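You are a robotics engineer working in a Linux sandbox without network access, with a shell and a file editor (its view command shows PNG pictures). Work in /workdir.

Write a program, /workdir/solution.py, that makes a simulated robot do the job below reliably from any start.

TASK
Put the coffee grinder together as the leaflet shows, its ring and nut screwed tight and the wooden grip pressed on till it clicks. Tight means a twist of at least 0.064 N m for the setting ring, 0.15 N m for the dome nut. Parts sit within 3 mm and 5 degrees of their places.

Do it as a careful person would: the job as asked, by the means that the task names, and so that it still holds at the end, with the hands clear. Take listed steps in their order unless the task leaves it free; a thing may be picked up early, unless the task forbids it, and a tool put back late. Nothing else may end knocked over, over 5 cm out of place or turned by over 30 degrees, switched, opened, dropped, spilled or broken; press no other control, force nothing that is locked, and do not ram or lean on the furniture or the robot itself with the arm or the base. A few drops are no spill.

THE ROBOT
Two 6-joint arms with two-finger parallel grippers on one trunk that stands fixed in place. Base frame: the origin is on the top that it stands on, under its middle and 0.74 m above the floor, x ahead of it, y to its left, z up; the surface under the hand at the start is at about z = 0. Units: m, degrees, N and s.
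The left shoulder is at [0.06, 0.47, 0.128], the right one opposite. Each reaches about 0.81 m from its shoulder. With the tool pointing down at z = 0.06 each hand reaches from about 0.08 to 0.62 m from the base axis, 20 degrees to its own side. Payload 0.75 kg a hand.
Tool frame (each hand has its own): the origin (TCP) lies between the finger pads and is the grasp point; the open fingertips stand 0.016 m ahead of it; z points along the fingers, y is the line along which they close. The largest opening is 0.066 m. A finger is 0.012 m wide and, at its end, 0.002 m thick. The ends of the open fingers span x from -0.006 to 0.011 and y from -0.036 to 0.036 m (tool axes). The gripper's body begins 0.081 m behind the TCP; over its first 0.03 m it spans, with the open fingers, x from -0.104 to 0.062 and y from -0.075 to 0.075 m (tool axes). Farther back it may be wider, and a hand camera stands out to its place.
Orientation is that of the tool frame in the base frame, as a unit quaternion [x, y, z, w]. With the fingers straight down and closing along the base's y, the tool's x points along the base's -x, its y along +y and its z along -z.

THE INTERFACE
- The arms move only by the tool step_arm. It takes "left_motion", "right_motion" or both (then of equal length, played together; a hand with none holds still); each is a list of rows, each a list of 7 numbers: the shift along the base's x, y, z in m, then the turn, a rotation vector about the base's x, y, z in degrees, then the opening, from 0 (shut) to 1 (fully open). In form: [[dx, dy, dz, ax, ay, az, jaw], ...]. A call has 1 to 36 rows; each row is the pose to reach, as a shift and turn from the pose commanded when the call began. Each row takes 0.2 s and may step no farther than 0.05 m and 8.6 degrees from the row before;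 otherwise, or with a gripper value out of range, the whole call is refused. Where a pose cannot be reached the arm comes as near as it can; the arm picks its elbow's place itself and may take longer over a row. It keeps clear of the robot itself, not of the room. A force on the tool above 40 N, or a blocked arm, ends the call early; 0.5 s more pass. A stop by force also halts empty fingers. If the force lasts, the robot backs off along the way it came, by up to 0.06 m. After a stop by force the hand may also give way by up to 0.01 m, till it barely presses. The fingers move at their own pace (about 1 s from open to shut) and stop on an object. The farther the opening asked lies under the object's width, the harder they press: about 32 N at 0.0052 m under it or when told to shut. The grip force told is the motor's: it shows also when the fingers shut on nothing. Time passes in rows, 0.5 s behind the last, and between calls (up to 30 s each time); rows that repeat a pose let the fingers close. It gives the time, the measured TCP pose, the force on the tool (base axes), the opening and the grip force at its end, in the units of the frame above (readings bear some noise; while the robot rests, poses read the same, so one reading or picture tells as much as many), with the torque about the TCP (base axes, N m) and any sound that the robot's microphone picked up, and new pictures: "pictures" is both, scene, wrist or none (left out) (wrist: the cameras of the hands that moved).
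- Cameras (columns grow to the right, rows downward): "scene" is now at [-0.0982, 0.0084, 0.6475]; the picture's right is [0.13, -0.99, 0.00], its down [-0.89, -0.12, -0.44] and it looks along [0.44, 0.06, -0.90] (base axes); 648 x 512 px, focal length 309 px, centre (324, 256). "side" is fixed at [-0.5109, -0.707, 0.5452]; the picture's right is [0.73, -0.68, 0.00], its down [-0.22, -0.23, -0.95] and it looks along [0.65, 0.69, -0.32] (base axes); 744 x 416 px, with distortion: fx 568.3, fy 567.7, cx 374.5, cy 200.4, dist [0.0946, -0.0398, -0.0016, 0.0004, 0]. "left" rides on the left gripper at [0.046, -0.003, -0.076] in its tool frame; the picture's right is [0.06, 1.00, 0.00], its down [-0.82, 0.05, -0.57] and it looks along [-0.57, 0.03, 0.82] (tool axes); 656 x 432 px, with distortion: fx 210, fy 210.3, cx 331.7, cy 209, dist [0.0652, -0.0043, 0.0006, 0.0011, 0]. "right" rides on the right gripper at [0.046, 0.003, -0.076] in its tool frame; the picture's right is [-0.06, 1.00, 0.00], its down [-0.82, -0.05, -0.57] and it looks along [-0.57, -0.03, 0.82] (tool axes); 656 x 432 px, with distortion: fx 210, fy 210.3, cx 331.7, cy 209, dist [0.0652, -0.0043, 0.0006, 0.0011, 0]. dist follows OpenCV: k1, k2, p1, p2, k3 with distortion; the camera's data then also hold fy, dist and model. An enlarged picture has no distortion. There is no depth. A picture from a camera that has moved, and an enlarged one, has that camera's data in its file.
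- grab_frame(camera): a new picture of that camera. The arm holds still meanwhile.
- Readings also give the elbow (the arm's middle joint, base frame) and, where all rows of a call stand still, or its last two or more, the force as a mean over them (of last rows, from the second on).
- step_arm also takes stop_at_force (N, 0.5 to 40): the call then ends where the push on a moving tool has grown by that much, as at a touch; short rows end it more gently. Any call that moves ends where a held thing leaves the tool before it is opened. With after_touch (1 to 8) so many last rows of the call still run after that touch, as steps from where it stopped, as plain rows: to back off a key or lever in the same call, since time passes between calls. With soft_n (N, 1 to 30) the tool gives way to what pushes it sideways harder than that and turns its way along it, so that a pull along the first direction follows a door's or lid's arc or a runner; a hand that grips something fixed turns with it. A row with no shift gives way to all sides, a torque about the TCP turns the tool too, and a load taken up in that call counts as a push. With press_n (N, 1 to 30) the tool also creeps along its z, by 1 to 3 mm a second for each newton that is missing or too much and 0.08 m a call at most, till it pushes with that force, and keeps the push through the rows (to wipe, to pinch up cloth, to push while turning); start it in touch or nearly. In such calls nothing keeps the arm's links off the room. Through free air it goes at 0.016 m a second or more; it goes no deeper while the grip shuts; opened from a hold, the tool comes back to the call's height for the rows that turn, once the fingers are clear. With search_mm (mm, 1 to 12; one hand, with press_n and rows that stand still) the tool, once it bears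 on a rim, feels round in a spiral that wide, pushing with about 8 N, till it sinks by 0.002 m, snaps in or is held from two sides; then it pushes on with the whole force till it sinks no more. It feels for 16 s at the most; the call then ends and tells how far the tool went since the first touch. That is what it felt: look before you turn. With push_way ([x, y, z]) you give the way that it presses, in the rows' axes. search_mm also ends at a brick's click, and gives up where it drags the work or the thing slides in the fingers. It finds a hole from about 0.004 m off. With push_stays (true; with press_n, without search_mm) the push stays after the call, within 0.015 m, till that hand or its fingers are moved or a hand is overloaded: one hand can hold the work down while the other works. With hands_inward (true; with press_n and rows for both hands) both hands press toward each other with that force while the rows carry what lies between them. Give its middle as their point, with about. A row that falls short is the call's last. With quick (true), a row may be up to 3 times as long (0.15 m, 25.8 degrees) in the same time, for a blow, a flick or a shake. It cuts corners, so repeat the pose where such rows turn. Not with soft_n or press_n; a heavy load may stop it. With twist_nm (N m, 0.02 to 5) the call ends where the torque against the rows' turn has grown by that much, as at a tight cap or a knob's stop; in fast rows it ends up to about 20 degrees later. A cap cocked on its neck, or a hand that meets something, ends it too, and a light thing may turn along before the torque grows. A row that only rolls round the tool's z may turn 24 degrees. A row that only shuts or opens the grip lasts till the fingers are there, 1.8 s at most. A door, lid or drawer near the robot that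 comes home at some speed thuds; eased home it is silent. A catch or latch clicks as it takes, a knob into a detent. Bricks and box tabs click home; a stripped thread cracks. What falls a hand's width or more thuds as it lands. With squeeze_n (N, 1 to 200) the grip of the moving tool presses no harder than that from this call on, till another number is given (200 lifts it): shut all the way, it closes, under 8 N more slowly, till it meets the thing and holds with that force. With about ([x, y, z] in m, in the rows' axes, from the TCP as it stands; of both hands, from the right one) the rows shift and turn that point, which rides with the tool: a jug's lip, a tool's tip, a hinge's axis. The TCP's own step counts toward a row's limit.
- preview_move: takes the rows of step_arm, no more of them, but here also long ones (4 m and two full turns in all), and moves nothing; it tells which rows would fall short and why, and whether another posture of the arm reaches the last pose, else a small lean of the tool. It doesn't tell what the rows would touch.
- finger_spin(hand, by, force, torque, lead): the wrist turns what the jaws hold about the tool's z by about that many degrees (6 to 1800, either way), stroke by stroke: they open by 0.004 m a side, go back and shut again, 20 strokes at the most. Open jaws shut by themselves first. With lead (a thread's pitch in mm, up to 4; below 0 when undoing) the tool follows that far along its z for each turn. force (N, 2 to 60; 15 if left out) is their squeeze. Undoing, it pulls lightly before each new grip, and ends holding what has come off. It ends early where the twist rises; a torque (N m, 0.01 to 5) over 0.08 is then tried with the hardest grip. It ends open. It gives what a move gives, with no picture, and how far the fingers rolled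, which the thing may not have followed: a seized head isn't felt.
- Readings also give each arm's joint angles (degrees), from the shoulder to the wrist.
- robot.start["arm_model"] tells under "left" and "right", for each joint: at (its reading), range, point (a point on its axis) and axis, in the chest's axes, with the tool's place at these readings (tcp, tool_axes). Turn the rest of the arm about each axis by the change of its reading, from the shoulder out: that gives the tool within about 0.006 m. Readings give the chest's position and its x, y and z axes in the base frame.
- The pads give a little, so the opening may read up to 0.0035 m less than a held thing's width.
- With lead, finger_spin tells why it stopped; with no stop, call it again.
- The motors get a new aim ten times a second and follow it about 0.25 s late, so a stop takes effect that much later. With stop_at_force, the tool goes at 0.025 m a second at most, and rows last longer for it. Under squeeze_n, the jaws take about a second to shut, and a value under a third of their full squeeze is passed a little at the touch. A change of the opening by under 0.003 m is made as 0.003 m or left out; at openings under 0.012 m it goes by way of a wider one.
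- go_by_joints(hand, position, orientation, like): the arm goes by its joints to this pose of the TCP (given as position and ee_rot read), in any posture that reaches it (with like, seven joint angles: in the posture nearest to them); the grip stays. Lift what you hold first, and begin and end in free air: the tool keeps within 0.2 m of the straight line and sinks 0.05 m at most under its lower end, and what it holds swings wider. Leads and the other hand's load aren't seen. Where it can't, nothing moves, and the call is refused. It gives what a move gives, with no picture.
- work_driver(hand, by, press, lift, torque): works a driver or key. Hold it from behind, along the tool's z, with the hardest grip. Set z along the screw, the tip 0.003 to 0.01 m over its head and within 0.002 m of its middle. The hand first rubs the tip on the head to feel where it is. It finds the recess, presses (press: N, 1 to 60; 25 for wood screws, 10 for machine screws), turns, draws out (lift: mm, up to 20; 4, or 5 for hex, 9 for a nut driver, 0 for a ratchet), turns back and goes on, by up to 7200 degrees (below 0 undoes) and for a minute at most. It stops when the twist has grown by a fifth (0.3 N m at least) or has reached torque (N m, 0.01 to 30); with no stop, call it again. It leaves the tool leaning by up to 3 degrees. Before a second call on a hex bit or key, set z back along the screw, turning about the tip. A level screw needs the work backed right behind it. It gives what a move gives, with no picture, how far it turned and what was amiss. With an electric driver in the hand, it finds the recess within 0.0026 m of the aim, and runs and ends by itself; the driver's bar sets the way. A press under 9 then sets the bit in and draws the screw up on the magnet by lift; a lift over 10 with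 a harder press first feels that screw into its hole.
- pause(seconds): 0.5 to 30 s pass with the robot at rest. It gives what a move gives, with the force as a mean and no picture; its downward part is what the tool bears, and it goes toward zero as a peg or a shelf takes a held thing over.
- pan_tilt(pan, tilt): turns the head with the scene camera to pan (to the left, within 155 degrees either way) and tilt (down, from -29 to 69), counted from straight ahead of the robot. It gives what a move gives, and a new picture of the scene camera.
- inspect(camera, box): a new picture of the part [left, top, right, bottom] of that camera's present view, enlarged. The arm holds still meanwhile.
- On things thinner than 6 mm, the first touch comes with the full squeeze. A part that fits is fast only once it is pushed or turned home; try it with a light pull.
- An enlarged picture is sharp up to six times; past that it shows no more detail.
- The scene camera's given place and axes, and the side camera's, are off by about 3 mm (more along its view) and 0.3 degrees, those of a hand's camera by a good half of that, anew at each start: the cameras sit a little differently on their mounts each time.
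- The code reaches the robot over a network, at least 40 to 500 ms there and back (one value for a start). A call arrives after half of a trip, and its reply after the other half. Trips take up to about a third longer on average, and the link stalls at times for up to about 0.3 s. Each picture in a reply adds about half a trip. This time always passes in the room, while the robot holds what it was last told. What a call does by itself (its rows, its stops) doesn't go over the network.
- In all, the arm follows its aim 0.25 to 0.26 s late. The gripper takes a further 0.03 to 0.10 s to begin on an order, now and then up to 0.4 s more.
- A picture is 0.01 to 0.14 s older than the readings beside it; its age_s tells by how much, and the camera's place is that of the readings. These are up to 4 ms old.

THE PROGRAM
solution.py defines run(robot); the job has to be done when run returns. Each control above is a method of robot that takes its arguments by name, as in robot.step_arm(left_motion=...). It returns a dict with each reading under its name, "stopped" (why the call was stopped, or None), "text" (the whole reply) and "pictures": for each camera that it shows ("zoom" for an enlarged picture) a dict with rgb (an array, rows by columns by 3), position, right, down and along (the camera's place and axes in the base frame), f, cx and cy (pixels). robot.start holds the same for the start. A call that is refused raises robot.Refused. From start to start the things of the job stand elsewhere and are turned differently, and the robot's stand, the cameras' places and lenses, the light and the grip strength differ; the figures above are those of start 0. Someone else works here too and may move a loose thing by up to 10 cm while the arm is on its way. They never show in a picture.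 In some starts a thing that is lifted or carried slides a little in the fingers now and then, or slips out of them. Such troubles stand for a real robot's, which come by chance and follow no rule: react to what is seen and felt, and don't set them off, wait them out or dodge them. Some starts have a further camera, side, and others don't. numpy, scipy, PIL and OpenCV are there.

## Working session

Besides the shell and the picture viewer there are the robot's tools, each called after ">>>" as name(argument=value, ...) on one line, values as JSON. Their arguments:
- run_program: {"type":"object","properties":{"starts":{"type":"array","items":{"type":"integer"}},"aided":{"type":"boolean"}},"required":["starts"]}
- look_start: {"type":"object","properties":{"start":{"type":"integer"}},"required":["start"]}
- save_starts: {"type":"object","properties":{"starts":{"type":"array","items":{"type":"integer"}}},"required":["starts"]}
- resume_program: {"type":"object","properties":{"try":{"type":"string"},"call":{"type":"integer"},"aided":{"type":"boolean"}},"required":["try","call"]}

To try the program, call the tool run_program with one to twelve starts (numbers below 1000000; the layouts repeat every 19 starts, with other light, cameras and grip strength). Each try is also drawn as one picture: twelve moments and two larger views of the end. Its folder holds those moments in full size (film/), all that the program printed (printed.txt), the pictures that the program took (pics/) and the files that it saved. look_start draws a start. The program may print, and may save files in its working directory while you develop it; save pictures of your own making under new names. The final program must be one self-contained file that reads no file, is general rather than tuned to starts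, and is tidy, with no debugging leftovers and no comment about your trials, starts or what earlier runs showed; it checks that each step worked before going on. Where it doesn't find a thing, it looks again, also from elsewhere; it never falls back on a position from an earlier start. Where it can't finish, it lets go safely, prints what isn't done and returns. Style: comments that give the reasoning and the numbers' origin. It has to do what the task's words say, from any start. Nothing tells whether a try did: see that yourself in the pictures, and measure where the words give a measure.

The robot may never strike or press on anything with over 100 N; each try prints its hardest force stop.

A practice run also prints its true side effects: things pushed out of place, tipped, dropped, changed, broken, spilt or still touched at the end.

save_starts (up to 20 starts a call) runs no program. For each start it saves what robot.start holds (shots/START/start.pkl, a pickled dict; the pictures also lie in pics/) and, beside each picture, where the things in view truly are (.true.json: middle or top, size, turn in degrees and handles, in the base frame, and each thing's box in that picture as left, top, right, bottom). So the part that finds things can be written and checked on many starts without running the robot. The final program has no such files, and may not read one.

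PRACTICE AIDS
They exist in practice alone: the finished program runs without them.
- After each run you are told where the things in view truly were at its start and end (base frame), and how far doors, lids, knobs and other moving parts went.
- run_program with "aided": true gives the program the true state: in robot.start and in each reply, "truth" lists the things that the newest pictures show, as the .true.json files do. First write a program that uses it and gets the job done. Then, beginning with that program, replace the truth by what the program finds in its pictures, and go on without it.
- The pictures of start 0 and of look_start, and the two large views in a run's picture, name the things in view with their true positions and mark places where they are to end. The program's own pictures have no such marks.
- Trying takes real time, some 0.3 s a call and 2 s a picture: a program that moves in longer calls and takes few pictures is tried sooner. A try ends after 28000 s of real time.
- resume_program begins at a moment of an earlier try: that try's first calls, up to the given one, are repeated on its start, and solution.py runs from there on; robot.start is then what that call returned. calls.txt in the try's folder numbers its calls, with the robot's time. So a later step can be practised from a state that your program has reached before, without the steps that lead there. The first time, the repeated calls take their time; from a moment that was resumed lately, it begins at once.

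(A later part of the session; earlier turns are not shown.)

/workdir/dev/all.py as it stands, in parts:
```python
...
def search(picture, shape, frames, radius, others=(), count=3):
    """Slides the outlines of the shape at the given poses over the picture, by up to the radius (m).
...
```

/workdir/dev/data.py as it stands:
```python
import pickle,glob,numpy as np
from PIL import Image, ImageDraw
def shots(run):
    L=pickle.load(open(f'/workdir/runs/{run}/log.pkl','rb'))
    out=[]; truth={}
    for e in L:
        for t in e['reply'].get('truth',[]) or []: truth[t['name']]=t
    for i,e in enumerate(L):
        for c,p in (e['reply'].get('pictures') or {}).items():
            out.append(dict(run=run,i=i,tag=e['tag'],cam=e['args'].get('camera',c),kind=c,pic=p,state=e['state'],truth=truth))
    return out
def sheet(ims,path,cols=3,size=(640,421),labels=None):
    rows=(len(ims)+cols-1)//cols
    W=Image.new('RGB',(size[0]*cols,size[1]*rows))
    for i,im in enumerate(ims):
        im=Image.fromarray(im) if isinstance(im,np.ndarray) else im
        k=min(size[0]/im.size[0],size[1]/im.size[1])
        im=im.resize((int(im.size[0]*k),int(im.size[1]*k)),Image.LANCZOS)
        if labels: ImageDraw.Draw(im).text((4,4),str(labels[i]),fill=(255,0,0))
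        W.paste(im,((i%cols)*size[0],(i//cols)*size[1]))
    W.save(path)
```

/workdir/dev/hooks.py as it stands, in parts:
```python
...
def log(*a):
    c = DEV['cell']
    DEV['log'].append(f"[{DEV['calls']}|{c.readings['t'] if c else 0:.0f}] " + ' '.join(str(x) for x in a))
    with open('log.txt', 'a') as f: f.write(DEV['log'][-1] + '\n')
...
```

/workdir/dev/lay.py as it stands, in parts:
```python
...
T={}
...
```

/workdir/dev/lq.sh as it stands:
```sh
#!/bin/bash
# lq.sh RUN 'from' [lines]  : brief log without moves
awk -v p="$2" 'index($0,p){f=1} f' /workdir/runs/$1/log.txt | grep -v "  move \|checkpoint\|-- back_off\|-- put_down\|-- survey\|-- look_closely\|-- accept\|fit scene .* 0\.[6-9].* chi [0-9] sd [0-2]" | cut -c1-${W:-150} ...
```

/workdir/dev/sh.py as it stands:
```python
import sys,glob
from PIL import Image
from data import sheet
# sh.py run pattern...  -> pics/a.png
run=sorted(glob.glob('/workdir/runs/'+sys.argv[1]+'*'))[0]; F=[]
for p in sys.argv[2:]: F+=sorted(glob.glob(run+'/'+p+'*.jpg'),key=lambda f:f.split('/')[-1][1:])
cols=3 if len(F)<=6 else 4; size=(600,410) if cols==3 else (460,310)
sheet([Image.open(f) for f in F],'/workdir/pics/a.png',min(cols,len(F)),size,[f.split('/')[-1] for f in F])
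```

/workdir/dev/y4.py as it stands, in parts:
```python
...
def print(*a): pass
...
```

```bash
cd /workdir; cat dev/src/20_vis.py; ls runs/029_start78/pics | sed -n '150,175p'; cd dev; python3 sh.py 029_start72 f0103 f0108 f0110 f0143 f0115 f0135
```

```text
# ---------------------------------------------------------------------------------------------
# Shapes. Each solid is a stack of closed contours (mm) with equally many corners.
# ---------------------------------------------------------------------------------------------

def circle(radius, z, n=40):
    # The corners stand a little proud, so that the polygon's mean radius is the true one.
    angle = np.arange(n) * 2 * np.pi / n
    radius = radius * (1 + (np.pi / n) ** 2 / 3)
    return np.column_stack([radius * np.cos(angle), radius * np.sin(angle), np.full(n, z)])


def lathe(profile, at=(0, 0, 0), n=40, axes=np.eye(3)):
    """A turned solid; the profile of (radius, z) runs outward, up and back in."""
    return np.array([circle(r, z, n) for r, z in profile]) @ axes.T + at


def level(outline, z):
    return np.column_stack([outline, np.full(len(outline), z)])


def slab(x0, x1, y0, y1, z0, z1, bevel=0.0):
    def outline(inset):
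        return np.array([(x0 + inset, y0 + inset), (x1 - inset, y0 + inset), (x1 - inset, y1 - inset), (x0 + inset, y1 - inset)])
    middle = np.tile([(x0 + x1) / 2, (y0 + y1) / 2], (4, 1))
    sides = [(0, z0), (0, z1 - bevel), (bevel, z1)] if bevel else [(0, z0), (0, z1)]
    return np.array([level(middle, z0)] + [level(outline(i), z) for i, z in sides] + [level(middle, z1)])


def onto_square(outline, half):
    """For each corner of an outline the point of a square on the same ray from the middle."""
    return outline * half / np.abs(outline).max(axis=1, keepdims=True)


class Shape:
    """A mesh that knows which of its edges show in a picture."""

    def __init__(self, *solids):
        corners, quads, edges, sides = [], [], [], []
        v0 = f0 = 0
        for solid in solids:
            m, n = solid.shape[:2]
            v = v0 + np.arange(m * n).reshape(m, n)
            f = f0 + np.arange((m - 1) * n).reshape(m - 1, n)
            w = np.roll(v, -1, axis=1)
            corners.append(solid.reshape(-1, 3) * MM)
            quads.append(np.stack([v[:-1], w[:-1], w[1:], v[1:]], -1).reshape(-1, 4))
            around = np.r_[f[-1:], f, f[:1]] if np.allclose(solid[0], solid[-1]) else np.r_[f[:1], f, f[-1:]]
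            edges += [np.stack([v[:-1], v[1:]], -1).reshape(-1, 2), np.stack([v[:-1], w[:-1]], -1).reshape(-1, 2)]
            sides += [np.stack([f, np.roll(f, 1, axis=1)], -1).reshape(-1, 2), np.stack([around[:-2], around[1:-1]], -1).reshape(-1, 2)]
            v0, f0 = v0 + m * n, f0 + (m - 1) * n
        self.corners, quads = np.concatenate(corners), np.concatenate(quads)
        edges, sides = np.concatenate(edges), np.concatenate(sides)
        q = self.corners[quads]
        across = np.cross(q[:, 2] - q[:, 0], q[:, 3] - q[:, 1])
        self.normals = unit(across * 1e6)
        self.offsets = np.sum(self.normals * q.mean(axis=1), axis=1)
        keep = (norm(np.diff(self.corners[edges], axis=1)[:, 0], axis=1) > 1e-6) & (norm(across, axis=1)[sides] > 1e-12).all(axis=1)
        bend = np.sum(self.normals[sides[:, 0]] * self.normals[sides[:, 1]], axis=1)
        keep &= bend < 0.9999
        self.edges, self.sides, self.sharp = edges[keep], sides[keep], bend[keep] < np.cos(rad(38))
        triangles = np.r_[quads[:, [0, 1, 2]], quads[:, [0, 2, 3]]]
        t = self.corners[triangles]
        self.triangles = triangles[norm(np.cross(t[:, 1] - t[:, 0], t[:, 2] - t[:, 0]), axis=1) > 1e-12]
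        low, high = self.corners.min(axis=0), self.corners.max(axis=0)
        self.middle, self.size = (low + high) / 2, high - low
        self.reach = norm(self.corners - self.middle, axis=1).max()

    def outline(self, eye, spacing):
        """Points on the creases and silhouettes that face the eye, and the edges' directions."""
        front = (self.normals @ eye > self.offsets)[self.sides]
        rim = front[:, 0] != front[:, 1]
        use = np.flatnonzero(rim | (front[:, 0] & self.sharp))
        a, b = self.corners[self.edges[use, 0]], self.corners[self.edges[use, 1]]
        length = norm(b - a, axis=1) * norm(np.cross(unit(b - a), unit(a - eye)), axis=1)
        end = np.cumsum(length)
        at = np.arange(spacing / 2, end[-1], spacing)
        k = np.searchsorted(end, at)
        share = 1 - (end[k] - at) / length[k]
        outward = unit(self.normals[self.sides[use[k]]].sum(axis=1))
        return a[k] + share[:, None] * (b - a)[k], unit(b - a)[k], outward

    def hides(self, eye, points):
        """Which points lie behind the shape, seen from the eye (all in the shape's frame)."""
        hidden = np.zeros(len(points), bool)
        rays, to_middle = points - eye, self.middle - eye
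        near = np.flatnonzero(norm(np.cross(unit(rays), to_middle), axis=1) < self.reach)
        if not len(near):
            return hidden
        a, b, c = (self.corners - eye)[self.triangles].transpose(1, 0, 2)
        planes = np.array([np.cross(a, b), np.cross(b, c), np.cross(c, a)])
        volume = np.sum(planes[0] * c, axis=1)
        planes = (planes[:, volume < 0] / volume[volume < 0, None]).astype(np.float32)
        for chunk in np.array_split(near, 1 + len(near) // 200):
            # The ray as a mix of the corners' rays: no weight below zero means that it passes
            # through the triangle, and a sum above one that it ends behind it.
            u, v, w = rays[chunk].astype(np.float32) @ planes.transpose(0, 2, 1)
            hidden[chunk] = ((np.minimum(np.minimum(u, v), w) >= 0) & (u + v + w > 1.0005)).any(axis=1)
        return hidden


class Picture:
    """A picture without distortion, its lens, and the camera's pose as the robot gives it."""

    def __init__(self, data):
        self.rgb = np.ascontiguousarray(data['rgb'])
        self.f = np.array([data['f'], data.get('fy', data['f'])], float)
        self.centre = np.array([data['cx'], data['cy']], float) - PIXEL_ORIGIN
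        if 'dist' in data:
            lens = np.array([[self.f[0], 0, self.centre[0]], [0, self.f[1], self.centre[1]], [0, 0, 1]])
            self.rgb = cv2.undistort(self.rgb, lens, np.array(data['dist'], float))
        axes = np.column_stack([data['right'], data['down'], data['along']])
        self.pose = pose(data['position'], Rotation.from_matrix(axes).as_matrix())
        self.size = np.array(self.rgb.shape[1::-1])
        self._slopes, self._shrunk, self._maps = {}, {}, None

    def pixels(self, points):
        """Where points given in the camera's frame show."""
        return points[..., :2] / np.maximum(points[..., 2:], 1e-4) * self.f + self.centre

    def inside(self, pixels, margin=0):
        return ((pixels >= margin) & (pixels <= self.size - 1 - margin)).all(axis=-1)

    def slopes(self, blur):
        """The colours' change per pixel along x and y. The root lifts dark edges to match bright ones."""
        if blur not in self._slopes:
            tone = cv2.GaussianBlur(np.sqrt(self.rgb.astype(np.float32) + 12), (0, 0), blur)
            self._slopes[blur] = [cv2.Scharr(tone, cv2.CV_32F, *axis) * (blur / 32) for axis in ((1, 0), (0, 1))]
        return self._slopes[blur]

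    def edge_strength(self, pixels, normals, blur):
        """How sharply the colour changes across given lines at given pixels, less any change along them."""
        grid = pixels.astype(np.float32)
        gx, gy = (cv2.remap(g, grid[..., 0], grid[..., 1], cv2.INTER_LINEAR) for g in self.slopes(blur))
        nx, ny = normals[:, None, :1].astype(np.float32), normals[:, None, 1:].astype(np.float32)
        return np.maximum(norm(gx * nx + gy * ny, axis=-1) - 1.5 * norm(gy * nx - gx * ny, axis=-1), 0)

    def shrunk(self, by):
        if by not in self._shrunk:
            small = self._shrunk[by] = copy.copy(self)
            small.size, small.f, small.centre = self.size // by, self.f / by, (self.centre + 0.5) / by - 0.5
            small.rgb = cv2.resize(self.rgb[:small.size[1] * by, :small.size[0] * by], tuple(small.size), interpolation=cv2.INTER_AREA)
            small._slopes, small._shrunk, small._maps = {}, {}, None
        return self._shrunk[by]

    def edge_maps(self):
        """For eight directions, where an edge runs that way, spread by a pixel. The mean of the
        surroundings is taken off, so that print and wood grain don't fit everything."""
        if self._maps is None:
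            gx, gy = self.slopes(0.8)
            xx, xy, yy = (np.sum(a * b, axis=2) for a, b in ((gx, gx), (gx, gy), (gy, gy)))
            self._maps = []
            for angle in np.arange(8) * np.pi / 8:
                c, s = np.cos(angle), np.sin(angle)
                across = np.maximum(c * c * xx + 2 * c * s * xy + s * s * yy, 0)
                strength = np.maximum(np.sqrt(across) - 1.3 * np.sqrt(np.maximum(xx + yy - across, 0)), 0)
                clear = strength / (strength + 2 * EDGE_FLOOR)
                clear = cv2.GaussianBlur(cv2.dilate(clear, np.ones((3, 3))), (0, 0), 0.6) + clear
                self._maps.append((clear - 0.7 * cv2.blur(clear, (15, 15))).astype(np.float32))
            self._maps = np.array(self._maps)
        return self._maps


PIXEL_ORIGIN = 0.5


class Outline:
    """The points of a shape's edges that a camera can see. All poses are in the camera's frame."""

    def __init__(self, picture, shape, frame, others=(), step=4.0, most=500):
        self.picture = picture
        eye = inv(frame)[:3, 3]
        spacing = step * norm(shape.middle - eye) / picture.f[0]
        points, along, outward = shape.outline(eye, spacing)
        seen = apply(frame, points)
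        keep = np.flatnonzero(picture.inside(picture.pixels(seen), 3) & (seen[:, 2] > 0.01))
        keep = keep[::1 + len(keep) // (2 * most)]
        lifted = points + 0.12 * MM * outward
        keep = keep[~shape.hides(eye, lifted[keep])]
        self.whole = len(keep)
        for other, other_frame in others:
            back = inv(other_frame)
            keep = keep[~other.hides(back[:3, 3], apply(back @ frame, lifted[keep]))]
        self.points, self.along = points[keep], along[keep]

    def project(self, frame):
        """The points in the camera's frame, their pixels and the edges' normals in the picture."""
        seen = apply(frame, self.points)
        pixels = self.picture.pixels(seen)
        tangent = unit(self.picture.pixels(seen + 1e-4 * self.along @ frame[:3, :3].T) - pixels)
        return seen, pixels, tangent[:, ::-1] * [-1, 1]

    def match(self, frame, radius, blur):
        """For each point the likeliest edge across it: how far off it lies, its weight, and how
        that distance changes as the point moves."""
        seen, pixels, normals = self.project(frame)
        offsets = np.linspace(-radius, radius, 2 * int(np.ceil(radius / max(0.5, blur / 2))) + 1)
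        strength = self.picture.edge_strength(pixels[:, None] + offsets[:, None] * normals[:, None], normals, blur)
        before, here, after = strength[:, :-2], strength[:, 1:-1], strength[:, 2:]
        clear = here ** 2 / (here ** 2 + EDGE_FLOOR ** 2)
        merit = ((here > before) & (here >= after)) * clear * here ** 0.3 * np.exp(-2.5 * (offsets[1:-1] / radius) ** 2)
        rows, best = np.arange(len(pixels)), merit.argmax(axis=1)
        b, h, a = before[rows, best], here[rows, best], after[rows, best]
        distance = offsets[best + 1] + (offsets[1] - offsets[0]) * np.clip((a - b) / (2 * (2 * h - a - b) + 1e-9), -0.5, 0.5)
        weight = clear[rows, best] * (merit[rows, best] > 0)
        flat = normals * self.picture.f / seen[:, 2:]
        gain = np.column_stack([flat, -np.sum(flat * seen[:, :2], axis=1) / seen[:, 2]])
        return seen, distance, weight, gain


EDGE_FLOOR = 0.12
SHAPE_ERROR = 0.2 * MM


def spread(shift, turn, axes=np.eye(3)):
    """A pose's covariance from its standard deviations (mm, degrees) along the given axes."""
    both = np.kron(np.eye(2), axes[:3, :3])
    return both @ np.diag(np.r_[np.ones(3) * shift * MM, np.ones(3) * rad(turn)] ** 2) @ both.T


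def search(picture, shape, frames, radius, others=(), count=3):
    """Slides the outlines of the shape at the given poses over the picture, by up to the radius (m).
    Gives the best places as (score, pose)."""
    found = []
    for frame in frames:
        middle = apply(frame, shape.middle)
        scale = picture.f[0] / middle[2]
        small = picture.shrunk(int(max(1, min(scale * shape.reach / 22, scale * 1.5 * MM))))
        outline = Outline(small, shape, frame, others, step=1.5, most=120)
        if len(outline.points) < 12:
            continue
        _, pixels, normals = outline.project(frame)
        r = int(radius * small.f[0] / middle[2]) + 1
        maps = np.pad(small.edge_maps(), ((0, 0), (r, r), (r, r)))
        bins = np.round(np.arctan2(normals[:, 1], normals[:, 0]) / (np.pi / 8)).astype(int) % 8
        score = np.zeros((2 * r + 1, 2 * r + 1), np.float32)
        for k, (u, v) in zip(bins, np.round(pixels).astype(int)):
            score += maps[k, v:v + 2 * r + 1, u:u + 2 * r + 1]
        rows, columns = np.nonzero(score == cv2.dilate(score, np.ones((5, 5))))
        for k in np.argsort(-score[rows, columns])[:count]:
            ray = middle / middle[2] + np.r_[(columns[k] - r, rows[k] - r) / small.f, 0]
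            found.append((score[rows[k], columns[k]] / len(bins), shifted(frame, unit(ray) * norm(middle) - middle)))
    return sorted(found, key=lambda item: -item[0])[:count]


def refine(pictures, shape, frame, expected, doubt, others=(), slack=2 * MM):
    """Draws the shape's outline onto the edges in pictures taken from one place, from as far as the
    slack (m), while the expected pose pulls on it as its covariance says.
    Gives the pose, the share of the outline that lies on an edge, and what the pictures add to the
    inverse covariance."""
    prior = np.linalg.inv(doubt)
    scales = [p.f[0] / apply(frame, shape.middle)[2] for p in pictures]
    while True:
        last = slack * max(scales) <= 2.5
        outlines = [Outline(p, shape, frame, others) for p in pictures]
        outlines = [(o, max(slack * scale, 2.5)) for o, scale in zip(outlines, scales) if len(o.points) > 8]
        if not outlines:
            return frame, 0.0, np.zeros((6, 6))
        for _ in range(3):
            told, pull, on_edge = np.zeros((6, 6)), np.zeros(6), []
            for outline, radius in outlines:
                seen, distance, weight, gain = outline.match(frame, radius, 0.8 if radius < 5 else 1.5 if radius < 12 else 3.0)
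                slope = np.hstack([gain, np.cross(seen - frame[:3, 3], gain)])
                on_edge.append(weight * (np.abs(distance) < 1.5))
                # Neighbouring points err together, so a whole outline counts as some 40 readings.
                noise = (0.25 * radius) ** 2 + (SHAPE_ERROR * max(scales)) ** 2
                weight = weight / (1 + (distance / (0.3 * radius)) ** 2) / noise * min(1, 40 / len(weight))
                told += slope.T @ (weight[:, None] * slope)
                pull += slope.T @ (weight * distance)
            frame = nudged(frame, np.linalg.solve(told + prior, pull + prior @ gap(frame, expected)))
        if last:
            return frame, np.concatenate(on_edge).mean(), told
        slack /= 2
1017_zoom.png
1018_zoom.json
1018_zoom.png
1019_zoom.json
1019_zoom.png
1020_zoom.json
1020_zoom.png
1022_zoom.json
1022_zoom.png
1024_zoom.json
1024_zoom.png
1029_left.json
1029_left.png
102_zoom.json
102_zoom.png
1030_zoom.json
1030_zoom.png
1031_zoom.json
1031_zoom.png
1032_zoom.json
1032_zoom.png
1033_zoom.json
1033_zoom.png
1034_zoom.json
1034_zoom.png
1035_zoom.json
```

View /workdir/pics/a.png

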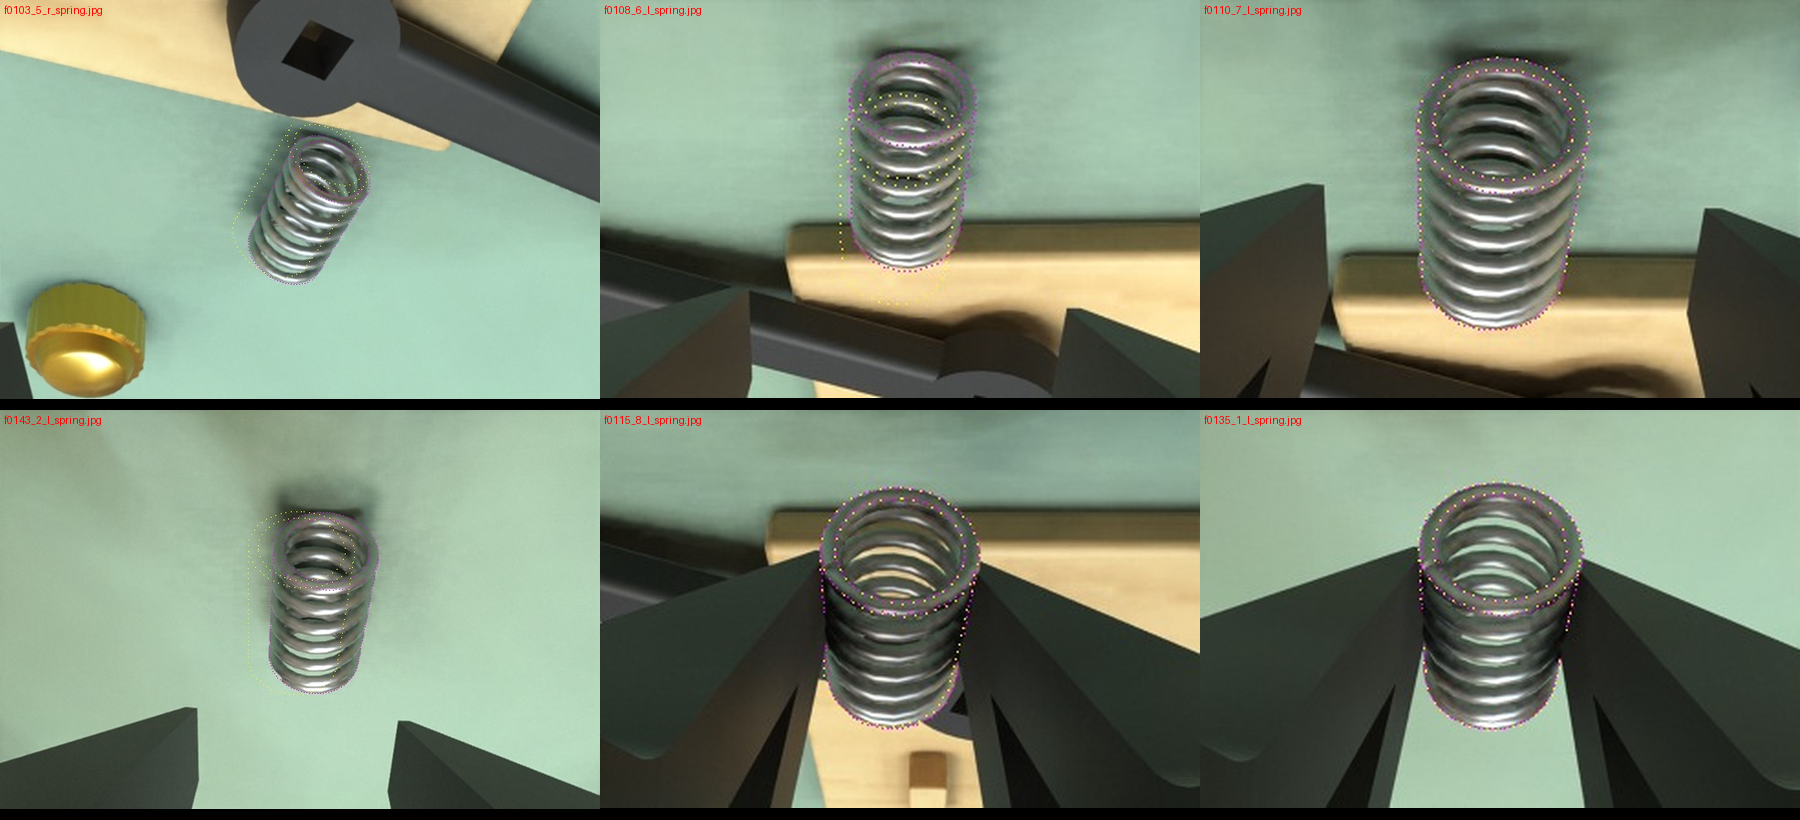

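```bash
cd /workdir; for f in $(grep -l "left the\|has left\|slid\b\|slipped" runs/*/log.txt runs/*/printed.txt runs/*/calls.txt 2>/dev/null | grep -v "029_"); do echo "== $f"; grep -n -B3 -m2 "left the\|has left\|slipped" $f | cut -c1-200; done 2>/dev/null | head -90; ls runs | sed 's/_start.*//' | uniq -c | tr '\n' ' '
```

```text
== runs/011_start6/log.txt
36-[40|84]   move l n=3 at [290.5 332.   46.1] miss [-1.8  0.9 -2. ] [ 0.2  0.3 -0. ] F [-1.9, 0.6, -1.7] w 54.0
37-[41|84]   fit left grounds drawer 0.60 chi 8 sd 1.0 d [ 1.2 -0.8 -1.9] [0.1 0.7 0.6] f0041_2_l_drawer.jpg
38-[43|84] grounds drawer: believed [281.9 329.7  29.7] yaw 106.5 lean 1.2 | true(43) [282.2 329.1  28. ] yaw 106.0 tilt 0 top 0.069
39:[44|87]   >> step_arm stopped in row 5 (left hand): the held thing left the tool; the commanded pose is now the measured one stopped in row 5 (left hand): the held thing left the tool; the commande
== runs/016_start35/log.txt
29-[36|78]   move l n=1 at [144.2 228.7  17.6] miss [ 0.3 -2.4  0. ] [-0.1  0.2 -0. ] F [0.5, -2.0, 0.0] w 61.9
30-[37|80]   move l n=1 at [144.6 229.2  17.6] miss [ 0.6 -2.   0. ] [ 0.1 -0.   0. ] F [1.7, -1.9, 0.1] w 61.9
31-[38|81]   move l n=1 at [144.8 229.9  16.8] miss [ 0.9 -1.2 -0.7] [-0.1  0.  -0. ] F [0.7, -2.9, -0.5] w 61.9
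32:[40|84]   >> step_arm stopped in row 6 (left hand): the held thing left the tool; the commanded pose is now the measured one stopped in row 6 (left hand): the held thing left the tool; the commande
== runs/019_start35/log.txt
8-[322|505] more20 q6 127.9 lag 1.03 T 0.17 18.4 ring 5.0 [0.139, 0.155] hop -55.0 body 126.0 shaft [0.054, 0.189]
9-[324|507] more20 q6 130.5 lag 0.86 T 0.2 17.8 ring 4.0 [0.14, 0.156] hop -55.0 body 126.0 shaft [0.054, 0.189]
10-[326|509] more20 q6 132.9 lag 1.04 T 0.24 19.9 ring 4.0 [0.14, 0.156] hop -56.0 body 125.0 shaft [0.054, 0.189]
11:[327|511]   >> step_arm stopped in row 4 (left hand): the held thing left the tool; the commanded pose is now the measured one stopped in row 4 (left hand): the held thing left the tool; the comman
== runs/023_start35/log.txt
8-[530|800]   move r n=2 at [201.3 -11.  188.2] miss [0.4 1.7 1.2] [ 0.1 -0.1  0. ] F [1.6, 0.4, 0.1] w 23.4
9-[530|800] undone q6 129.7 lag -0.12 T [0.05, -0.1, 0.0] F [1.6, 0.4, 0.1] w 0.0234 17.6 tool [202.8  -13.07 188.15]
10-[531|800]     nut [0.199, -0.008, 0.192] [0.182, 0.202] 101.0 2 crank 41.0 3 [0.165, 0.196] shaft 2 [0.054, 0.189]
11:[532|803]   >> step_arm stopped in row 14 (left hand): the held thing left the tool; the commanded pose is now the measured one stopped in row 14 (left hand): the held thing left the tool; the comm
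--
76-[568|867]   >> step_arm None stops so far: 1
77-[568|867]   move r n=1 at [200.2 -17.8 197.2] miss [ 0.1 -4.9 10.3] [-1.   0.4 -0.1] F [-2.0, -5.2, -3.1] w 36.0
78-[569|869]   >> step_arm None stops so far: 1
79:[570|871]   >> step_arm stopped in row 4 (right hand): the held thing left the tool; the commanded pose is now the measured one stops so far: 1 | stopped in row 4 (right hand): the held thing left 
== runs/028_start57/log.txt
116-[85|159]   move l n=2 at [216.1 287.   30.7] miss [ 0.2  0.2 -0.3] [-0.  -0.  -0.1] F [1.2, -0.8, -0.7] w 66.0
117-[86|161]   move l n=1 at [216.2 287.2  29.2] miss [0.3 0.3 0.1] [ 0.1  0.  -0.2] F [-0.4, -0.8, -0.6] w 66.0
118-[87|162] grounds drawer: believed [215.3 288.9  -0. ] yaw 30.4 lean 0.1 | true(87) [215. 287.   0.] yaw 31.0 tilt 0 top 0.04
119:[88|164]   >> step_arm stopped in row 7 (left hand): the held thing left the tool; the commanded pose is now the measured one 
--
425-[352|584] copper hopper: believed [407.4 333.2   0.4] yaw 156.9 lean 0.1 | true(352) [408. 330.   0.] yaw -23.0 tilt 0 top 0.06
426-[353|586]   move l n=4 at [405.5 333.6  71.4] miss [-1.6  0.4 -3.4] [ 0.1  0.6 -0.1] F [-0.1, -0.6, -3.1] w 23.5
427-[354|586]   fit left copper hopper 0.62 chi 0 sd 2.0 d [ 0.   0.3 -0.3] [-0.2  0.3 -0. ] f0354_5_l_hopper.jpg
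428:[355|593]   >> step_arm stopped in row 17 (left hand): the held thing left the tool; the commanded pose is now the measured one heard: thud
== runs/028_start58/log.txt
505-[443|979] crank: believed [ 258.7 -224.9    0.1] yaw 10.4 lean 0.1 | true(443) [ 263.9 -227.     0. ] yaw 11.0 tilt 0 top 0.025
506-[444|981]   move r n=4 at [ 296.3 -218.8   33. ] miss [-1.7 -1.2 -4.1] [-0.5  0.6  0.1] F [2.4, 2.2, -1.2] w 11.2
507-[445|981]   fit right crank 0.82 chi 0 sd 2.5 d [-0.1 -0.   0.1] [ 0. -0.  0.] f0445_6_r_crank.jpg
508:[447|991]   >> step_arm stopped in row 12 (right hand): the held thing left the tool; the commanded pose is now the measured one heard: thud
509:[447|991] TROUBLE the crank has slipped out of the fingers
== runs/028_start57/printed.txt
1:Trouble: the grounds drawer has slipped out of the fingers.
2-Trouble: the left hand met something over the ring burr.
3:Trouble: the copper hopper has slipped out of the fingers.
== runs/028_start58/printed.txt
1:Trouble: the crank has slipped out of the fingers.
      1 002       1 003       2 004       1 005       6 006       3 007       2 008       1 009       1 010       1 011       3 012       1 013       1 014       1 015       3 016       1 017       1 018       1 019       1 020       1 021       1 022       1 023       5 024       3 025       2 026      10 027      12 028      12 029       2 030      12 031       1 032 
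```

```bash
cd /workdir; W=150 bash dev/lq.sh 029_start79 '===== drop star washer' 40; echo; W=150 bash dev/lq.sh 029_start74 '===== drop star washer' 30; python3 - <<'EOF'
import sys; sys.path.insert(0,'/workdir/dev')
from lay import T
for k in (79%19,74%19):
    print(k,[(n,[round(x*1000) for x in t['centre']],t['yaw']) for n,t in T[k].items() if n in('parts board','ring burr','burr shaft','crank','star washer','grinder body','copper hopper')])
EOF
```

```text
[1753|3413] ===== drop star washer
[1753|3413] -- close_on right hand star washer
[1753|3413]    grasp lean 15 facing 16
[1758|3434]   fit right star washer 0.61 chi 2 sd 1.5 d [0.4 0.4 0.1] [-0.2 -7.1  6. ] f1758_6_r_washer.jpg
[1760|3436]   fit right star washer 0.57 chi 1 sd 0.3 d [-0.   0.4 -0.2] [-0.  -0.   0.1] f1760_7_r_washer.jpg
[1763|3442] star washer: believed [ 189.9 -191.2   18.2] yaw -105.4 lean 0.4 | true(1763) [ 189. -189.   18.] yaw -105.0 tilt 0 top 0.022
[1765|3444]   fit right star washer 0.67 chi 1 sd 1.2 d [-0.   0.3 -1.4] [-0.6  0.3  0.2] f1765_8_r_washer.jpg
[1765|3444] DROP star washer at row 2 [222. -68. 122.]
[1783|3463]   fit scene star washer 0.70 chi 12 sd 2.9 d [-0.2 -0.1  0. ] [ 0.1 11.1 17.8] f1783_0_s_washer.jpg
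[1787|3463]   fit scene star washer 0.72 chi 12 sd 2.9 d [-0.2 -0.1  0. ] [ 0.1 11.1 17.9] f1787_3_s_washer.jpg
[1793|3463]    place [ 189. -192.   19.] {star washer}
[1797|3488]    place [ 205. -145.    2.] {star washer}
[1800|3496]    place [280.  50.  10.] {star washer}
[1802|3500]    place [307.   1.   2.] {star washer}
[1819|3522]    place [502. 297.   3.] {star washer}
[1821|3534]    place [475. 479.   2.] {star washer}
[1829|3552]   fit right star washer 0.69 chi 1 sd 3.1 d [-0.2 -0.1 -0.2] [ 0.  -3.9  5.5] f1829_5_r_washer.jpg
[1829|3552]   fit right star washer 0.67 chi 2 sd 3.1 d [-0.2 -0.1 -0.2] [-0.   4.7 -6.7] f1829_6_r_washer.jpg
[1829|3552]   fit right star washer 0.67 chi 13 sd 3.1 d [-0.2 -0.1 -0.2] [  0.1 -12.5  17.7] f1829_7_r_washer.jpg
[1833|3552]   fit right star washer 0.67 chi 1 sd 3.1 d [-0.1 -0.2 -0.3] [ 0.  -3.9  5.5] f1833_8_r_washer.jpg
[1833|3552]   fit right star washer 0.67 chi 2 sd 3.1 d [-0.2  0.2  0. ] [-0.   4.6 -6.7] f1833_9_r_washer.jpg
[1833|3552]   fit right star washer 0.65 chi 13 sd 3.1 d [-0.2  0.2  0. ] [  0.1 -12.4  17.6] f1833_0_r_washer.jpg
[1839|3552]    place [ 500. -436.    3.] {star washer}
[1858|3582]    place [599. 193.   2.] {star washer}
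[1860|3594]    place [154. -99.   2.] {star washer}
[1877|3619]    place [715. 635.   8.] {star washer}
[1877|3619]    place [ 630. -402.    2.] {star washer}
[1901|3668]   fit right star washer 0.73 chi 13 sd 3.1 d [-0.1 -0.  -0.2] [  0.1 -12.4  17.8] f1901_1_r_washer.jpg
[1901|3668]   fit right star washer 0.74 chi 1 sd 3.1 d [-0.1 -0.  -0.2] [ 0.1 -3.9  5.5] f1901_2_r_washer.jpg
[1901|3668]   fit right star washer 0.73 chi 2 sd 3.1 d [0.3 0.3 0. ] [-0.   4.7 -6.7] f1901_3_r_washer.jpg
[1905|3668]   fit right star washer 0.73 chi 1 sd 3.1 d [ 0.3  0.  -0.1] [ 0.1 -3.9  5.5] f1905_4_r_washer.jpg
[1905|3668]   fit right star washer 0.72 chi 13 sd 3.1 d [-0.1  0.  -0.1] [  0.2 -12.4  17.7] f1905_5_r_washer.jpg
[1905|3668]   fit right star washer 0.73 chi 2 sd 3.1 d [-0.1  0.3  0.1] [-0.   4.7 -6.7] f1905_6_r_washer.jpg
[1927|3695]    place [ 247. -229.   25.] {star washer}
[1937|3728]   fit right star washer 0.66 chi 1 sd 3.1 d [-0.4 -0.  -0.1] [ 0.  -3.8  5.4] f1937_7_r_washer.jpg
[1937|3728]   fit right star washer 0.67 chi 2 sd 3.1 d [-0.4 -0.  -0.1] [-0.1  4.7 -6.7] f1937_8_r_washer.jpg
[1937|3728]   fit right star washer 0.66 chi 13 sd 3.1 d [ 0.1 -0.  -0.1] [  0.1 -12.3  17.6] f1937_9_r_washer.jpg
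[1941|3728]   fit right star washer 0.68 chi 1 sd 3.1 d [0.2 0.3 0.1] [ 0.  -3.8  5.4] f1941_0_r_washer.jpg
[1941|3728]   fit right star washer 0.67 chi 2 sd 3.1 d [ 0.1 -0.  -0.1] [-0.1  4.7 -6.7] f1941_1_r_washer.jpg
[1941|3728]   fit right star washer 0.67 chi 13 sd 3.1 d [ 0.1 -0.  -0.1] [  0.1 -12.3  17.6] f1941_2_r_washer.jpg

[808|1362] ===== drop star washer
[808|1362] -- close_on right hand star washer
[808|1362]    grasp lean 15 facing 0
[810|1366]   fit right star washer 0.62 chi 1 sd 1.5 d [1.3 0.6 0.4] [-0.1 -0.4  0.3] f0810_2_r_washer.jpg
[812|1368]   fit right star washer 0.56 chi 1 sd 0.3 d [ 0.2  0.1 -0.2] [-0.  0. -0.] f0812_3_r_washer.jpg
[815|1372] star washer: believed [ 330.5 -120.9   18.2] yaw -112.8 lean 0.5 | true(815) [ 334. -122.   18.] yaw -113.0 tilt 0 top 0.022
[817|1374]   fit right star washer 0.67 chi 1 sd 1.2 d [-0.1  0.5 -1.1] [-0.2  0.2 -0. ] f0817_4_r_washer.jpg
[817|1374] DROP star washer at row 9 [284.  56. 193.]
[818|1380]   >> step_arm None heard: thud
[847|1391]    place [ 330. -122.   20.] {star washer}
[851|1408]    place [280.  49.  10.] {star washer}
[856|1430]    place [508. 580.   2.] {star washer}
[860|1445]    place [ 520. -642.    2.] {star washer}
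[879|1468]    place [ 536. -423.    2.] {star washer}
[884|1486]    place [ 198. -680.    3.] {star washer}
[902|1502]    place [534. 188.   2.] {star washer}
[907|1520]    place [514. 194.  -2.] {star washer}
[921|1526]    place [488. 468.   1.] {star washer}
[924|1536]    place [141. 700.   1.] {star washer}
[924|1536] TROUBLE the left hand finds no free way
[941|1557]    place [ 566. -698.    2.] {star washer}
[941|1557]    place [ 559. -380.    2.] {star washer}
[959|1575]    place [289.  24.   2.] {star washer}
[964|1596]    place [ 707. -581.    2.] {star washer}
[964|1596]    place [ 203. -123.    4.] {star washer}
[997|1619]    place [ 435. -548.    2.] {star washer}
[1015|1639]    place [545. 163.   1.] {star washer}
[1020|1657]    place [533. 393.   2.] {star washer}
[1038|1669]    place [ 273. -375.    2.] {star washer}
[1043|1688]    place [ 386. -125.   10.] {star washer}
3 [('grinder body', [216, 126, 49], -86.0), ('ring burr', [19, 301, 12], -138.0), ('burr shaft', [243, -251, 75], -96.0), ('copper hopper', [353, 216, 30], 6.0), ('star washer', [189, -190, 20], -96.0), ('crank', [461, -201, 13], 4.0), ('parts board', [166, -217, 15], -96.0)]
17 [('grinder body', [396, 332, 49], -29.0), ('ring burr', [200, 148, 12], -75.0), ('burr shaft', [368, -195, 75], -112.0), ('copper hopper', [349, 144, 30], -3.0), ('star washer', [334, -121, 20], -112.0), ('crank', [283, -222, 13], 173.0), ('parts board', [304, -141, 15], -112.0)]
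```

```bash
cd /workdir/dev; python3 sh.py 029_start79 f1758 f1760 f1765 f1829_5 f1901_2 f1783; python3 - <<'EOF'
import glob,re,collections,numpy as np
S=collections.defaultdict(list)
for f in glob.glob('/workdir/runs/031_start*/log.txt'):
    L=open(f).read().split('\n')
    for i,l in enumerate(L):
        if '-- close_on' in l:
            for m in L[i:i+12]:
                g=re.search(r'fit (left|right) (.*?) (\d\.\d\d) chi',m)
                if g: S[g.group(2)].append(float(g.group(3))); break
for k,v in S.items(): print(k,len(v),np.percentile(v,[0,20,50,80]).round(2))
EOF
```

```text
setting ring 14 [0.55 0.64 0.72 0.79]
grinder body 13 [0.9  0.92 0.93 0.94]
grounds drawer 17 [0.04 0.67 0.72 0.75]
ring burr 12 [0.69 0.74 0.77 0.79]
burr shaft 11 [0.55 0.56 0.57 0.59]
spring 12 [0.63 0.68 0.72 0.76]
copper hopper 12 [0.5  0.58 0.62 0.69]
star washer 11 [0.55 0.57 0.59 0.62]
spacer 12 [0.63 0.8  0.88 0.9 ]
crank 18 [0.7  0.75 0.78 0.83]
dome nut 11 [0.6  0.66 0.68 0.75]
wooden grip 10 [0.75 0.91 0.94 0.94]
```

View /workdir/pics/a.png

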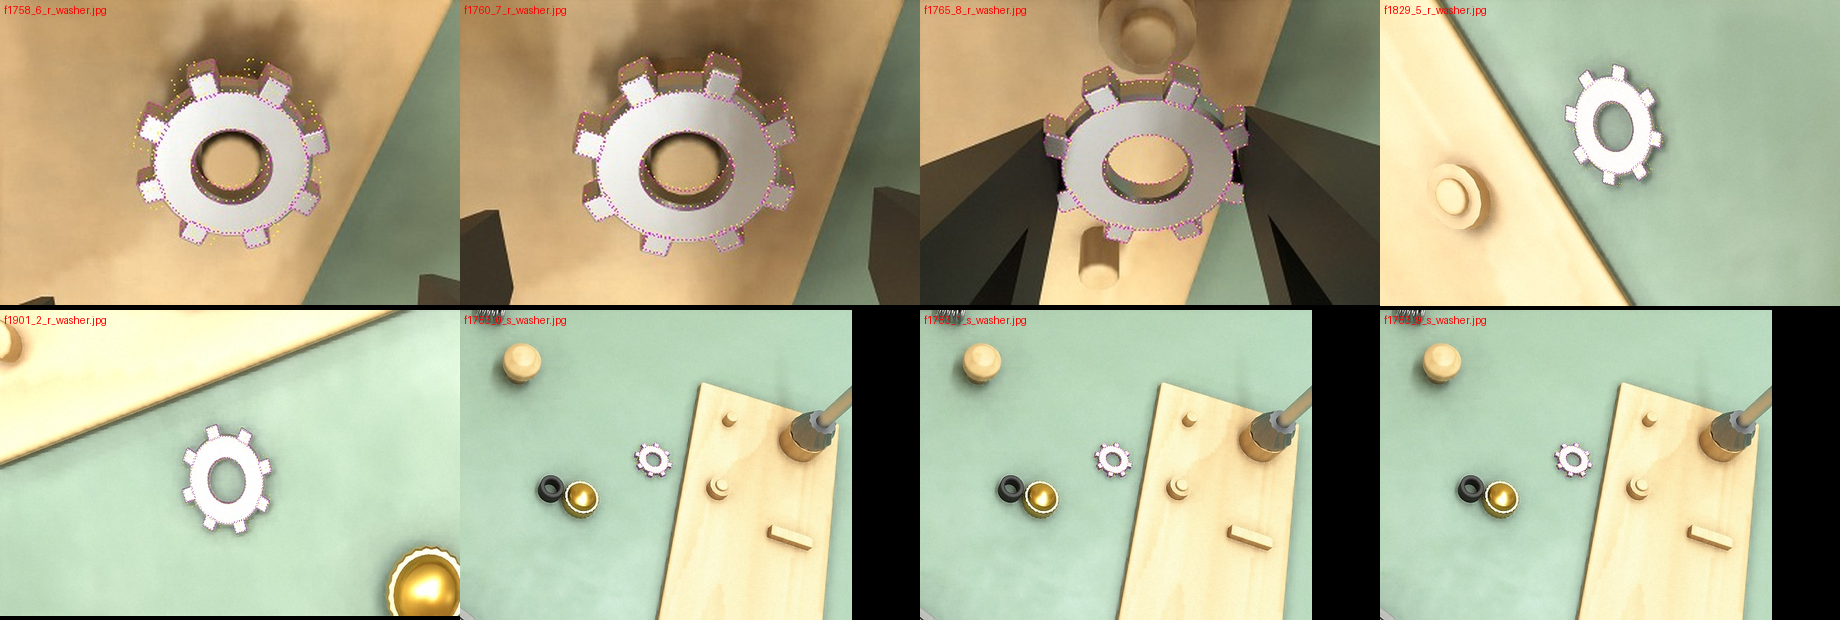

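```bash
cd /workdir; for a in "72 spring" "68 spring" "79 spring" "76 setting ring" "72 copper hopper" "76 copper hopper" "77 grounds drawer"; do set -- $a; s=$1; shift; echo "#### $s $*"; awk -v p="===== drop $*" 'index($0,p){f=1;next} /===== drop/{f=0} f' runs/029_start$s/log.txt | grep "TROUBLE\|   accept\|$*: believed\|grasp lean\|set_down\|DROP" | cut -c1-140 | awk '{k=$0; sub(/^\[[^]]*\] */,"",k); if(!(k in s)){s[k]=1; print}}' | head -22; done
```

```text
#### 72 spring
[59|75]    grasp lean -15 facing -30
[69|99] spring: believed [152.5  72.8   0.1] yaw -1.2 lean 0.1 | true(69) [157.  73.   0.] yaw 178.0 tilt 0 top 0.024
[71|101] DROP spring at row 7 [240.  46. 143.]
[102|138]    accept spring 0.68 25 tilt 90
[103|138] spring: believed [167.2 -37.1  10.1] yaw 54.8 lean 90.3 | true(103) [170. -45.  -3.] yaw 155.0 tilt 90 top 0.019
[103|138]    grasp lean 30 facing -116
[113|169] spring: believed [169.5 -34.9   8.5] yaw 38.1 lean 91.2 | true(113) [170. -45.  -2.] yaw 155.0 tilt 89 top 0.019
[115|171] -- set_down left hand
[115|171] TROUBLE the left hand does not reach there
[143|207]    grasp lean 6 facing -210
[150|222] spring: believed [168.3  51.2   7.2] yaw -112.2 lean 91.2 | true(150) [163.  58.  -3.] yaw 61.0 tilt 90 top 0.02
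[162|240] TROUBLE the spring did not stay where it was put
[191|266]    accept spring 0.6 12 tilt 90
[192|266] spring: believed [158.   71.1   8.2] yaw 89.6 lean 93.9 | true(192) [163.  60.  -3.] yaw -179.0 tilt 90 top 0.02
[192|266]    grasp lean -4 facing -90
[199|280] spring: believed [157.6  71.7   8.3] yaw 94.1 lean 93.7 | true(199) [163.  60.  -3.] yaw -179.0 tilt 90 top 0.02
[320|477]    accept spring 0.68 19 tilt 90
[321|477] spring: believed [ 499.7 -312.4    6.8] yaw -106.2 lean 84.7 | true(321) [164.  59.  -3.] yaw -89.0 tilt 90 top 0.019
[321|477] TROUBLE neither hand can stand the spring up
[338|516] spring: believed [ 500.4 -312.8    7. ] yaw -107.0 lean 84.7 | true(338) [164.  59.  -3.] yaw -89.0 tilt 90 top 0.019
[353|551] spring: believed [ 500.6 -312.9    7. ] yaw -106.0 lean 84.7 | true(353) [164.  59.  -3.] yaw -89.0 tilt 90 top 0.019
[368|587] spring: believed [ 500.7 -312.8    7.1] yaw -105.5 lean 84.8 | true(368) [164.  59.  -3.] yaw -89.0 tilt 90 top 0.019
#### 68 spring
[1880|2786]    grasp lean 15 facing 44
[1888|2803] spring: believed [398.1 -97.5  -0.1] yaw -1.3 lean 0.3 | true(1888) [399. -98.   0.] yaw -178.0 tilt 0 top 0.024
[1890|2805] DROP spring at row 7 [ 244. -276.  324.]
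[1992|2987]    accept spring 0.72 15 tilt 90
[1993|2987] spring: believed [505.2 282.8   7.8] yaw -111.9 lean 89.9 | true(1993) [ 285. -263.   -1.] yaw 179.0 tilt 90 top 0.018
[1993|2987] TROUBLE neither hand can stand the spring up
[2176|3293] TROUBLE the spring cannot be found
[2247|3380]    accept spring 0.6 4 tilt 90
[2248|3380] spring: believed [ 197.  -557.2    6.7] yaw 179.4 lean 88.1 | true(2248) [ 285. -263.   -1.] yaw 179.0 tilt 90 top 0.018
[2503|3770]    accept spring 0.61 7 tilt 90
[2504|3770] spring: believed [ 197.3 -513.4    8.2] yaw 109.2 lean 90.0 | true(2504) [ 285. -263.   -1.] yaw 179.0 tilt 90 top 0.018
[2580|3881]    accept spring 0.63 5 tilt 90
[2581|3881] spring: believed [ 197.7 -567.3    8.4] yaw -3.0 lean 90.3 | true(2581) [ 285. -263.   -1.] yaw 179.0 tilt 90 top 0.018
[2660|4006]    accept spring 0.68 9 tilt 90
[2661|4006] spring: believed [ 197.7 -567.     8.2] yaw -178.8 lean 89.7 | true(2661) [ 285. -263.   -1.] yaw 179.0 tilt 90 top 0.018
[2760|4171]    accept spring 0.7 15 tilt 90
[2761|4171] spring: believed [494.6 262.2   8.2] yaw 28.5 lean 89.8 | true(2761) [ 285. -263.   -1.] yaw 179.0 tilt 90 top 0.018
[2799|4233]    accept spring 0.63 12 tilt 90
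[2800|4233] spring: believed [494.8 290.4   8. ] yaw 95.3 lean 90.7 | true(2800) [ 285. -263.   -1.] yaw 179.0 tilt 90 top 0.018
#### 79 spring
[490|946]    grasp lean 15 facing 45
[496|958] spring: believed [ 358.9 -157.7    0.1] yaw 0.2 lean 0.2 | true(496) [ 358. -155.    0.] yaw 144.0 tilt 0 top 0.024
[498|960] DROP spring at row 6 [276.  52. 204.]
[683|1330] TROUBLE the spring cannot be found
[924|1812]    accept spring 0.63 8 tilt 90
[925|1812] spring: believed [482.9 431.4   7.7] yaw -90.7 lean 89.4 | true(925) [305.   5.  -1.] yaw -180.0 tilt 90 top 0.018
[925|1812] TROUBLE neither hand can stand the spring up
[1697|3290]    accept spring 0.64 8 tilt 90
[1698|3290] spring: believed [482.8 407.6   8. ] yaw -90.7 lean 90.7 | true(1698) [305.   5.  -1.] yaw -180.0 tilt 90 top 0.018
[1713|3320] spring: believed [480.4 410.    8.4] yaw -72.5 lean 90.5 | true(1713) [305.   5.  -1.] yaw -180.0 tilt 90 top 0.018
#### 76 setting ring
[71|114]    grasp lean 0 facing -150
[79|130] setting ring: believed [404.5 225.2  -0.2] yaw 0.9 lean 0.2 | true(79) [411. 229.   0.] yaw 102.0 tilt 1 top 0.013
[81|132] DROP setting ring at row 12 [235. 269. 325.]
[158|280]    accept setting ring 0.66 27 tilt 90
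[159|280] setting ring: believed [347.9 334.5  16.3] yaw 110.2 lean 93.3 | true(159) [357. 332.   0.] yaw -163.0 tilt 90 top 0.03
[159|280] TROUBLE neither hand can stand the setting ring up
[176|312] setting ring: believed [347.6 334.   16. ] yaw 111.3 lean 93.4 | true(176) [357. 332.   0.] yaw -163.0 tilt 90 top 0.03
[191|341] setting ring: believed [345.1 333.   15.8] yaw 116.6 lean 93.6 | true(191) [357. 332.   0.] yaw -163.0 tilt 90 top 0.03
[206|372] setting ring: believed [346.9 333.8  15.8] yaw 120.9 lean 93.6 | true(206) [357. 332.   0.] yaw -163.0 tilt 90 top 0.03
[221|399] setting ring: believed [345.3 333.   15.8] yaw 121.0 lean 93.6 | true(221) [357. 332.   0.] yaw -163.0 tilt 90 top 0.03
[236|430] setting ring: believed [344.7 332.7  15.8] yaw 120.6 lean 93.6 | true(236) [357. 332.   0.] yaw -163.0 tilt 90 top 0.03
[251|459] setting ring: believed [344.6 332.7  15.8] yaw 120.6 lean 93.6 | true(251) [357. 332.   0.] yaw -163.0 tilt 90 top 0.03
[266|489] setting ring: believed [346.7 333.1  15.8] yaw 125.3 lean 93.7 | true(266) [357. 332.   0.] yaw -163.0 tilt 90 top 0.03
[281|519] setting ring: believed [345.2 332.8  15.7] yaw 128.1 lean 93.8 | true(281) [357. 332.   0.] yaw -163.0 tilt 90 top 0.03
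#### 72 copper hopper
[480|806]    grasp lean -0 facing -62
[488|821] copper hopper: believed [332.3 250.7   0.2] yaw 117.6 lean 0.3 | true(488) [336. 251.   0.] yaw 118.0 tilt 0 top 0.06
[490|823] DROP copper hopper at row 8 [244. 275. 325.]
[530|888]    accept grounds drawer 0.69 59 tilt 0
[564|1027]    accept copper hopper 0.63 27 tilt 67
[565|1027] copper hopper: believed [ 314.7 -314.9   25.5] yaw -155.9 lean 66.5 | true(565) [381. 507. -17.] yaw 101.0 tilt 153 top 0.09
[565|1027] TROUBLE neither hand can stand the copper hopper up
[583|1048] copper hopper: believed [ 314.2 -311.    25.1] yaw -156.2 lean 66.3 | true(583) [381. 507. -17.] yaw 101.0 tilt 153 top 0.09
[597|1053] copper hopper: believed [ 314.  -310.9   25.1] yaw -155.8 lean 66.2 | true(597) [381. 507. -17.] yaw 101.0 tilt 153 top 0.09
[611|1059] copper hopper: believed [ 314.1 -310.9   25.2] yaw -155.8 lean 66.1 | true(611) [381. 507. -17.] yaw 101.0 tilt 153 top 0.09
[625|1065] copper hopper: believed [ 313.9 -310.9   25.2] yaw -155.7 lean 66.1 | true(625) [381. 507. -17.] yaw 101.0 tilt 153 top 0.09
[639|1070] copper hopper: believed [ 313.7 -310.8   25.2] yaw -155.6 lean 66.1 | true(639) [381. 507. -17.] yaw 101.0 tilt 153 top 0.09
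[653|1076] copper hopper: believed [ 313.6 -310.8   25.2] yaw -155.5 lean 66.1 | true(653) [381. 507. -17.] yaw 101.0 tilt 153 top 0.09
[667|1081] copper hopper: believed [ 313.6 -310.8   25.2] yaw -155.5 lean 66.0 | true(667) [381. 507. -17.] yaw 101.0 tilt 153 top 0.09
[681|1087] copper hopper: believed [ 313.7 -310.8   25.2] yaw -155.6 lean 66.0 | true(681) [381. 507. -17.] yaw 101.0 tilt 153 top 0.09
#### 76 copper hopper
[323|608]    grasp lean 30 facing -23
[330|622] copper hopper: believed [401.2 327.8   0.3] yaw 156.8 lean 0.2 | true(330) [409. 331.   0.] yaw -23.0 tilt 0 top 0.06
[332|624] DROP copper hopper at row 11 [206. 246. 326.]
[372|702]    accept grounds drawer 0.85 137 tilt 0
[417|878]    accept copper hopper 0.6 17 tilt 67
[418|878] copper hopper: believed [165.6 646.   24.9] yaw 128.0 lean 65.3 | true(418) [ 320.  670. -740.] yaw 74.0 tilt 0 top -0.68
[418|878] TROUBLE neither hand can stand the copper hopper up
[580|1452] TROUBLE the copper hopper cannot be found
[642|1648] TROUBLE the left hand was stopped on its way
[947|2714]    accept copper hopper 0.65 32 tilt 67
[948|2714] copper hopper: believed [571.9 308.3  23.9] yaw -9.7 lean 62.5 | true(948) [ 320.  670. -740.] yaw 74.0 tilt 0 top -0.68
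[1006|2879]    accept copper hopper 0.63 26 tilt 67
[1007|2879] copper hopper: believed [571.3 323.9  23.7] yaw -58.6 lean 62.8 | true(1007) [ 320.  670. -740.] yaw 74.0 tilt 0 top -0.68
[1042|2960]    accept copper hopper 0.62 16 tilt 67
[1043|2960] copper hopper: believed [ 359.6 -365.1   27.6] yaw -52.9 lean 70.1 | true(1043) [ 320.  670. -740.] yaw 74.0 tilt 0 top -0.68
#### 77 grounds drawer
[101|145]    grasp lean -15 facing -13
[109|164] grounds drawer: believed [122.9  78.5  -0.1] yaw -102.9 lean 0.3 | true(109) [121.  75.   0.] yaw -103.0 tilt 0 top 0.04
[111|166] DROP grounds drawer at row 12 [240.  38. 176.]
[304|516] TROUBLE the left hand was stopped on its way
[333|553] TROUBLE the grounds drawer cannot be found
```

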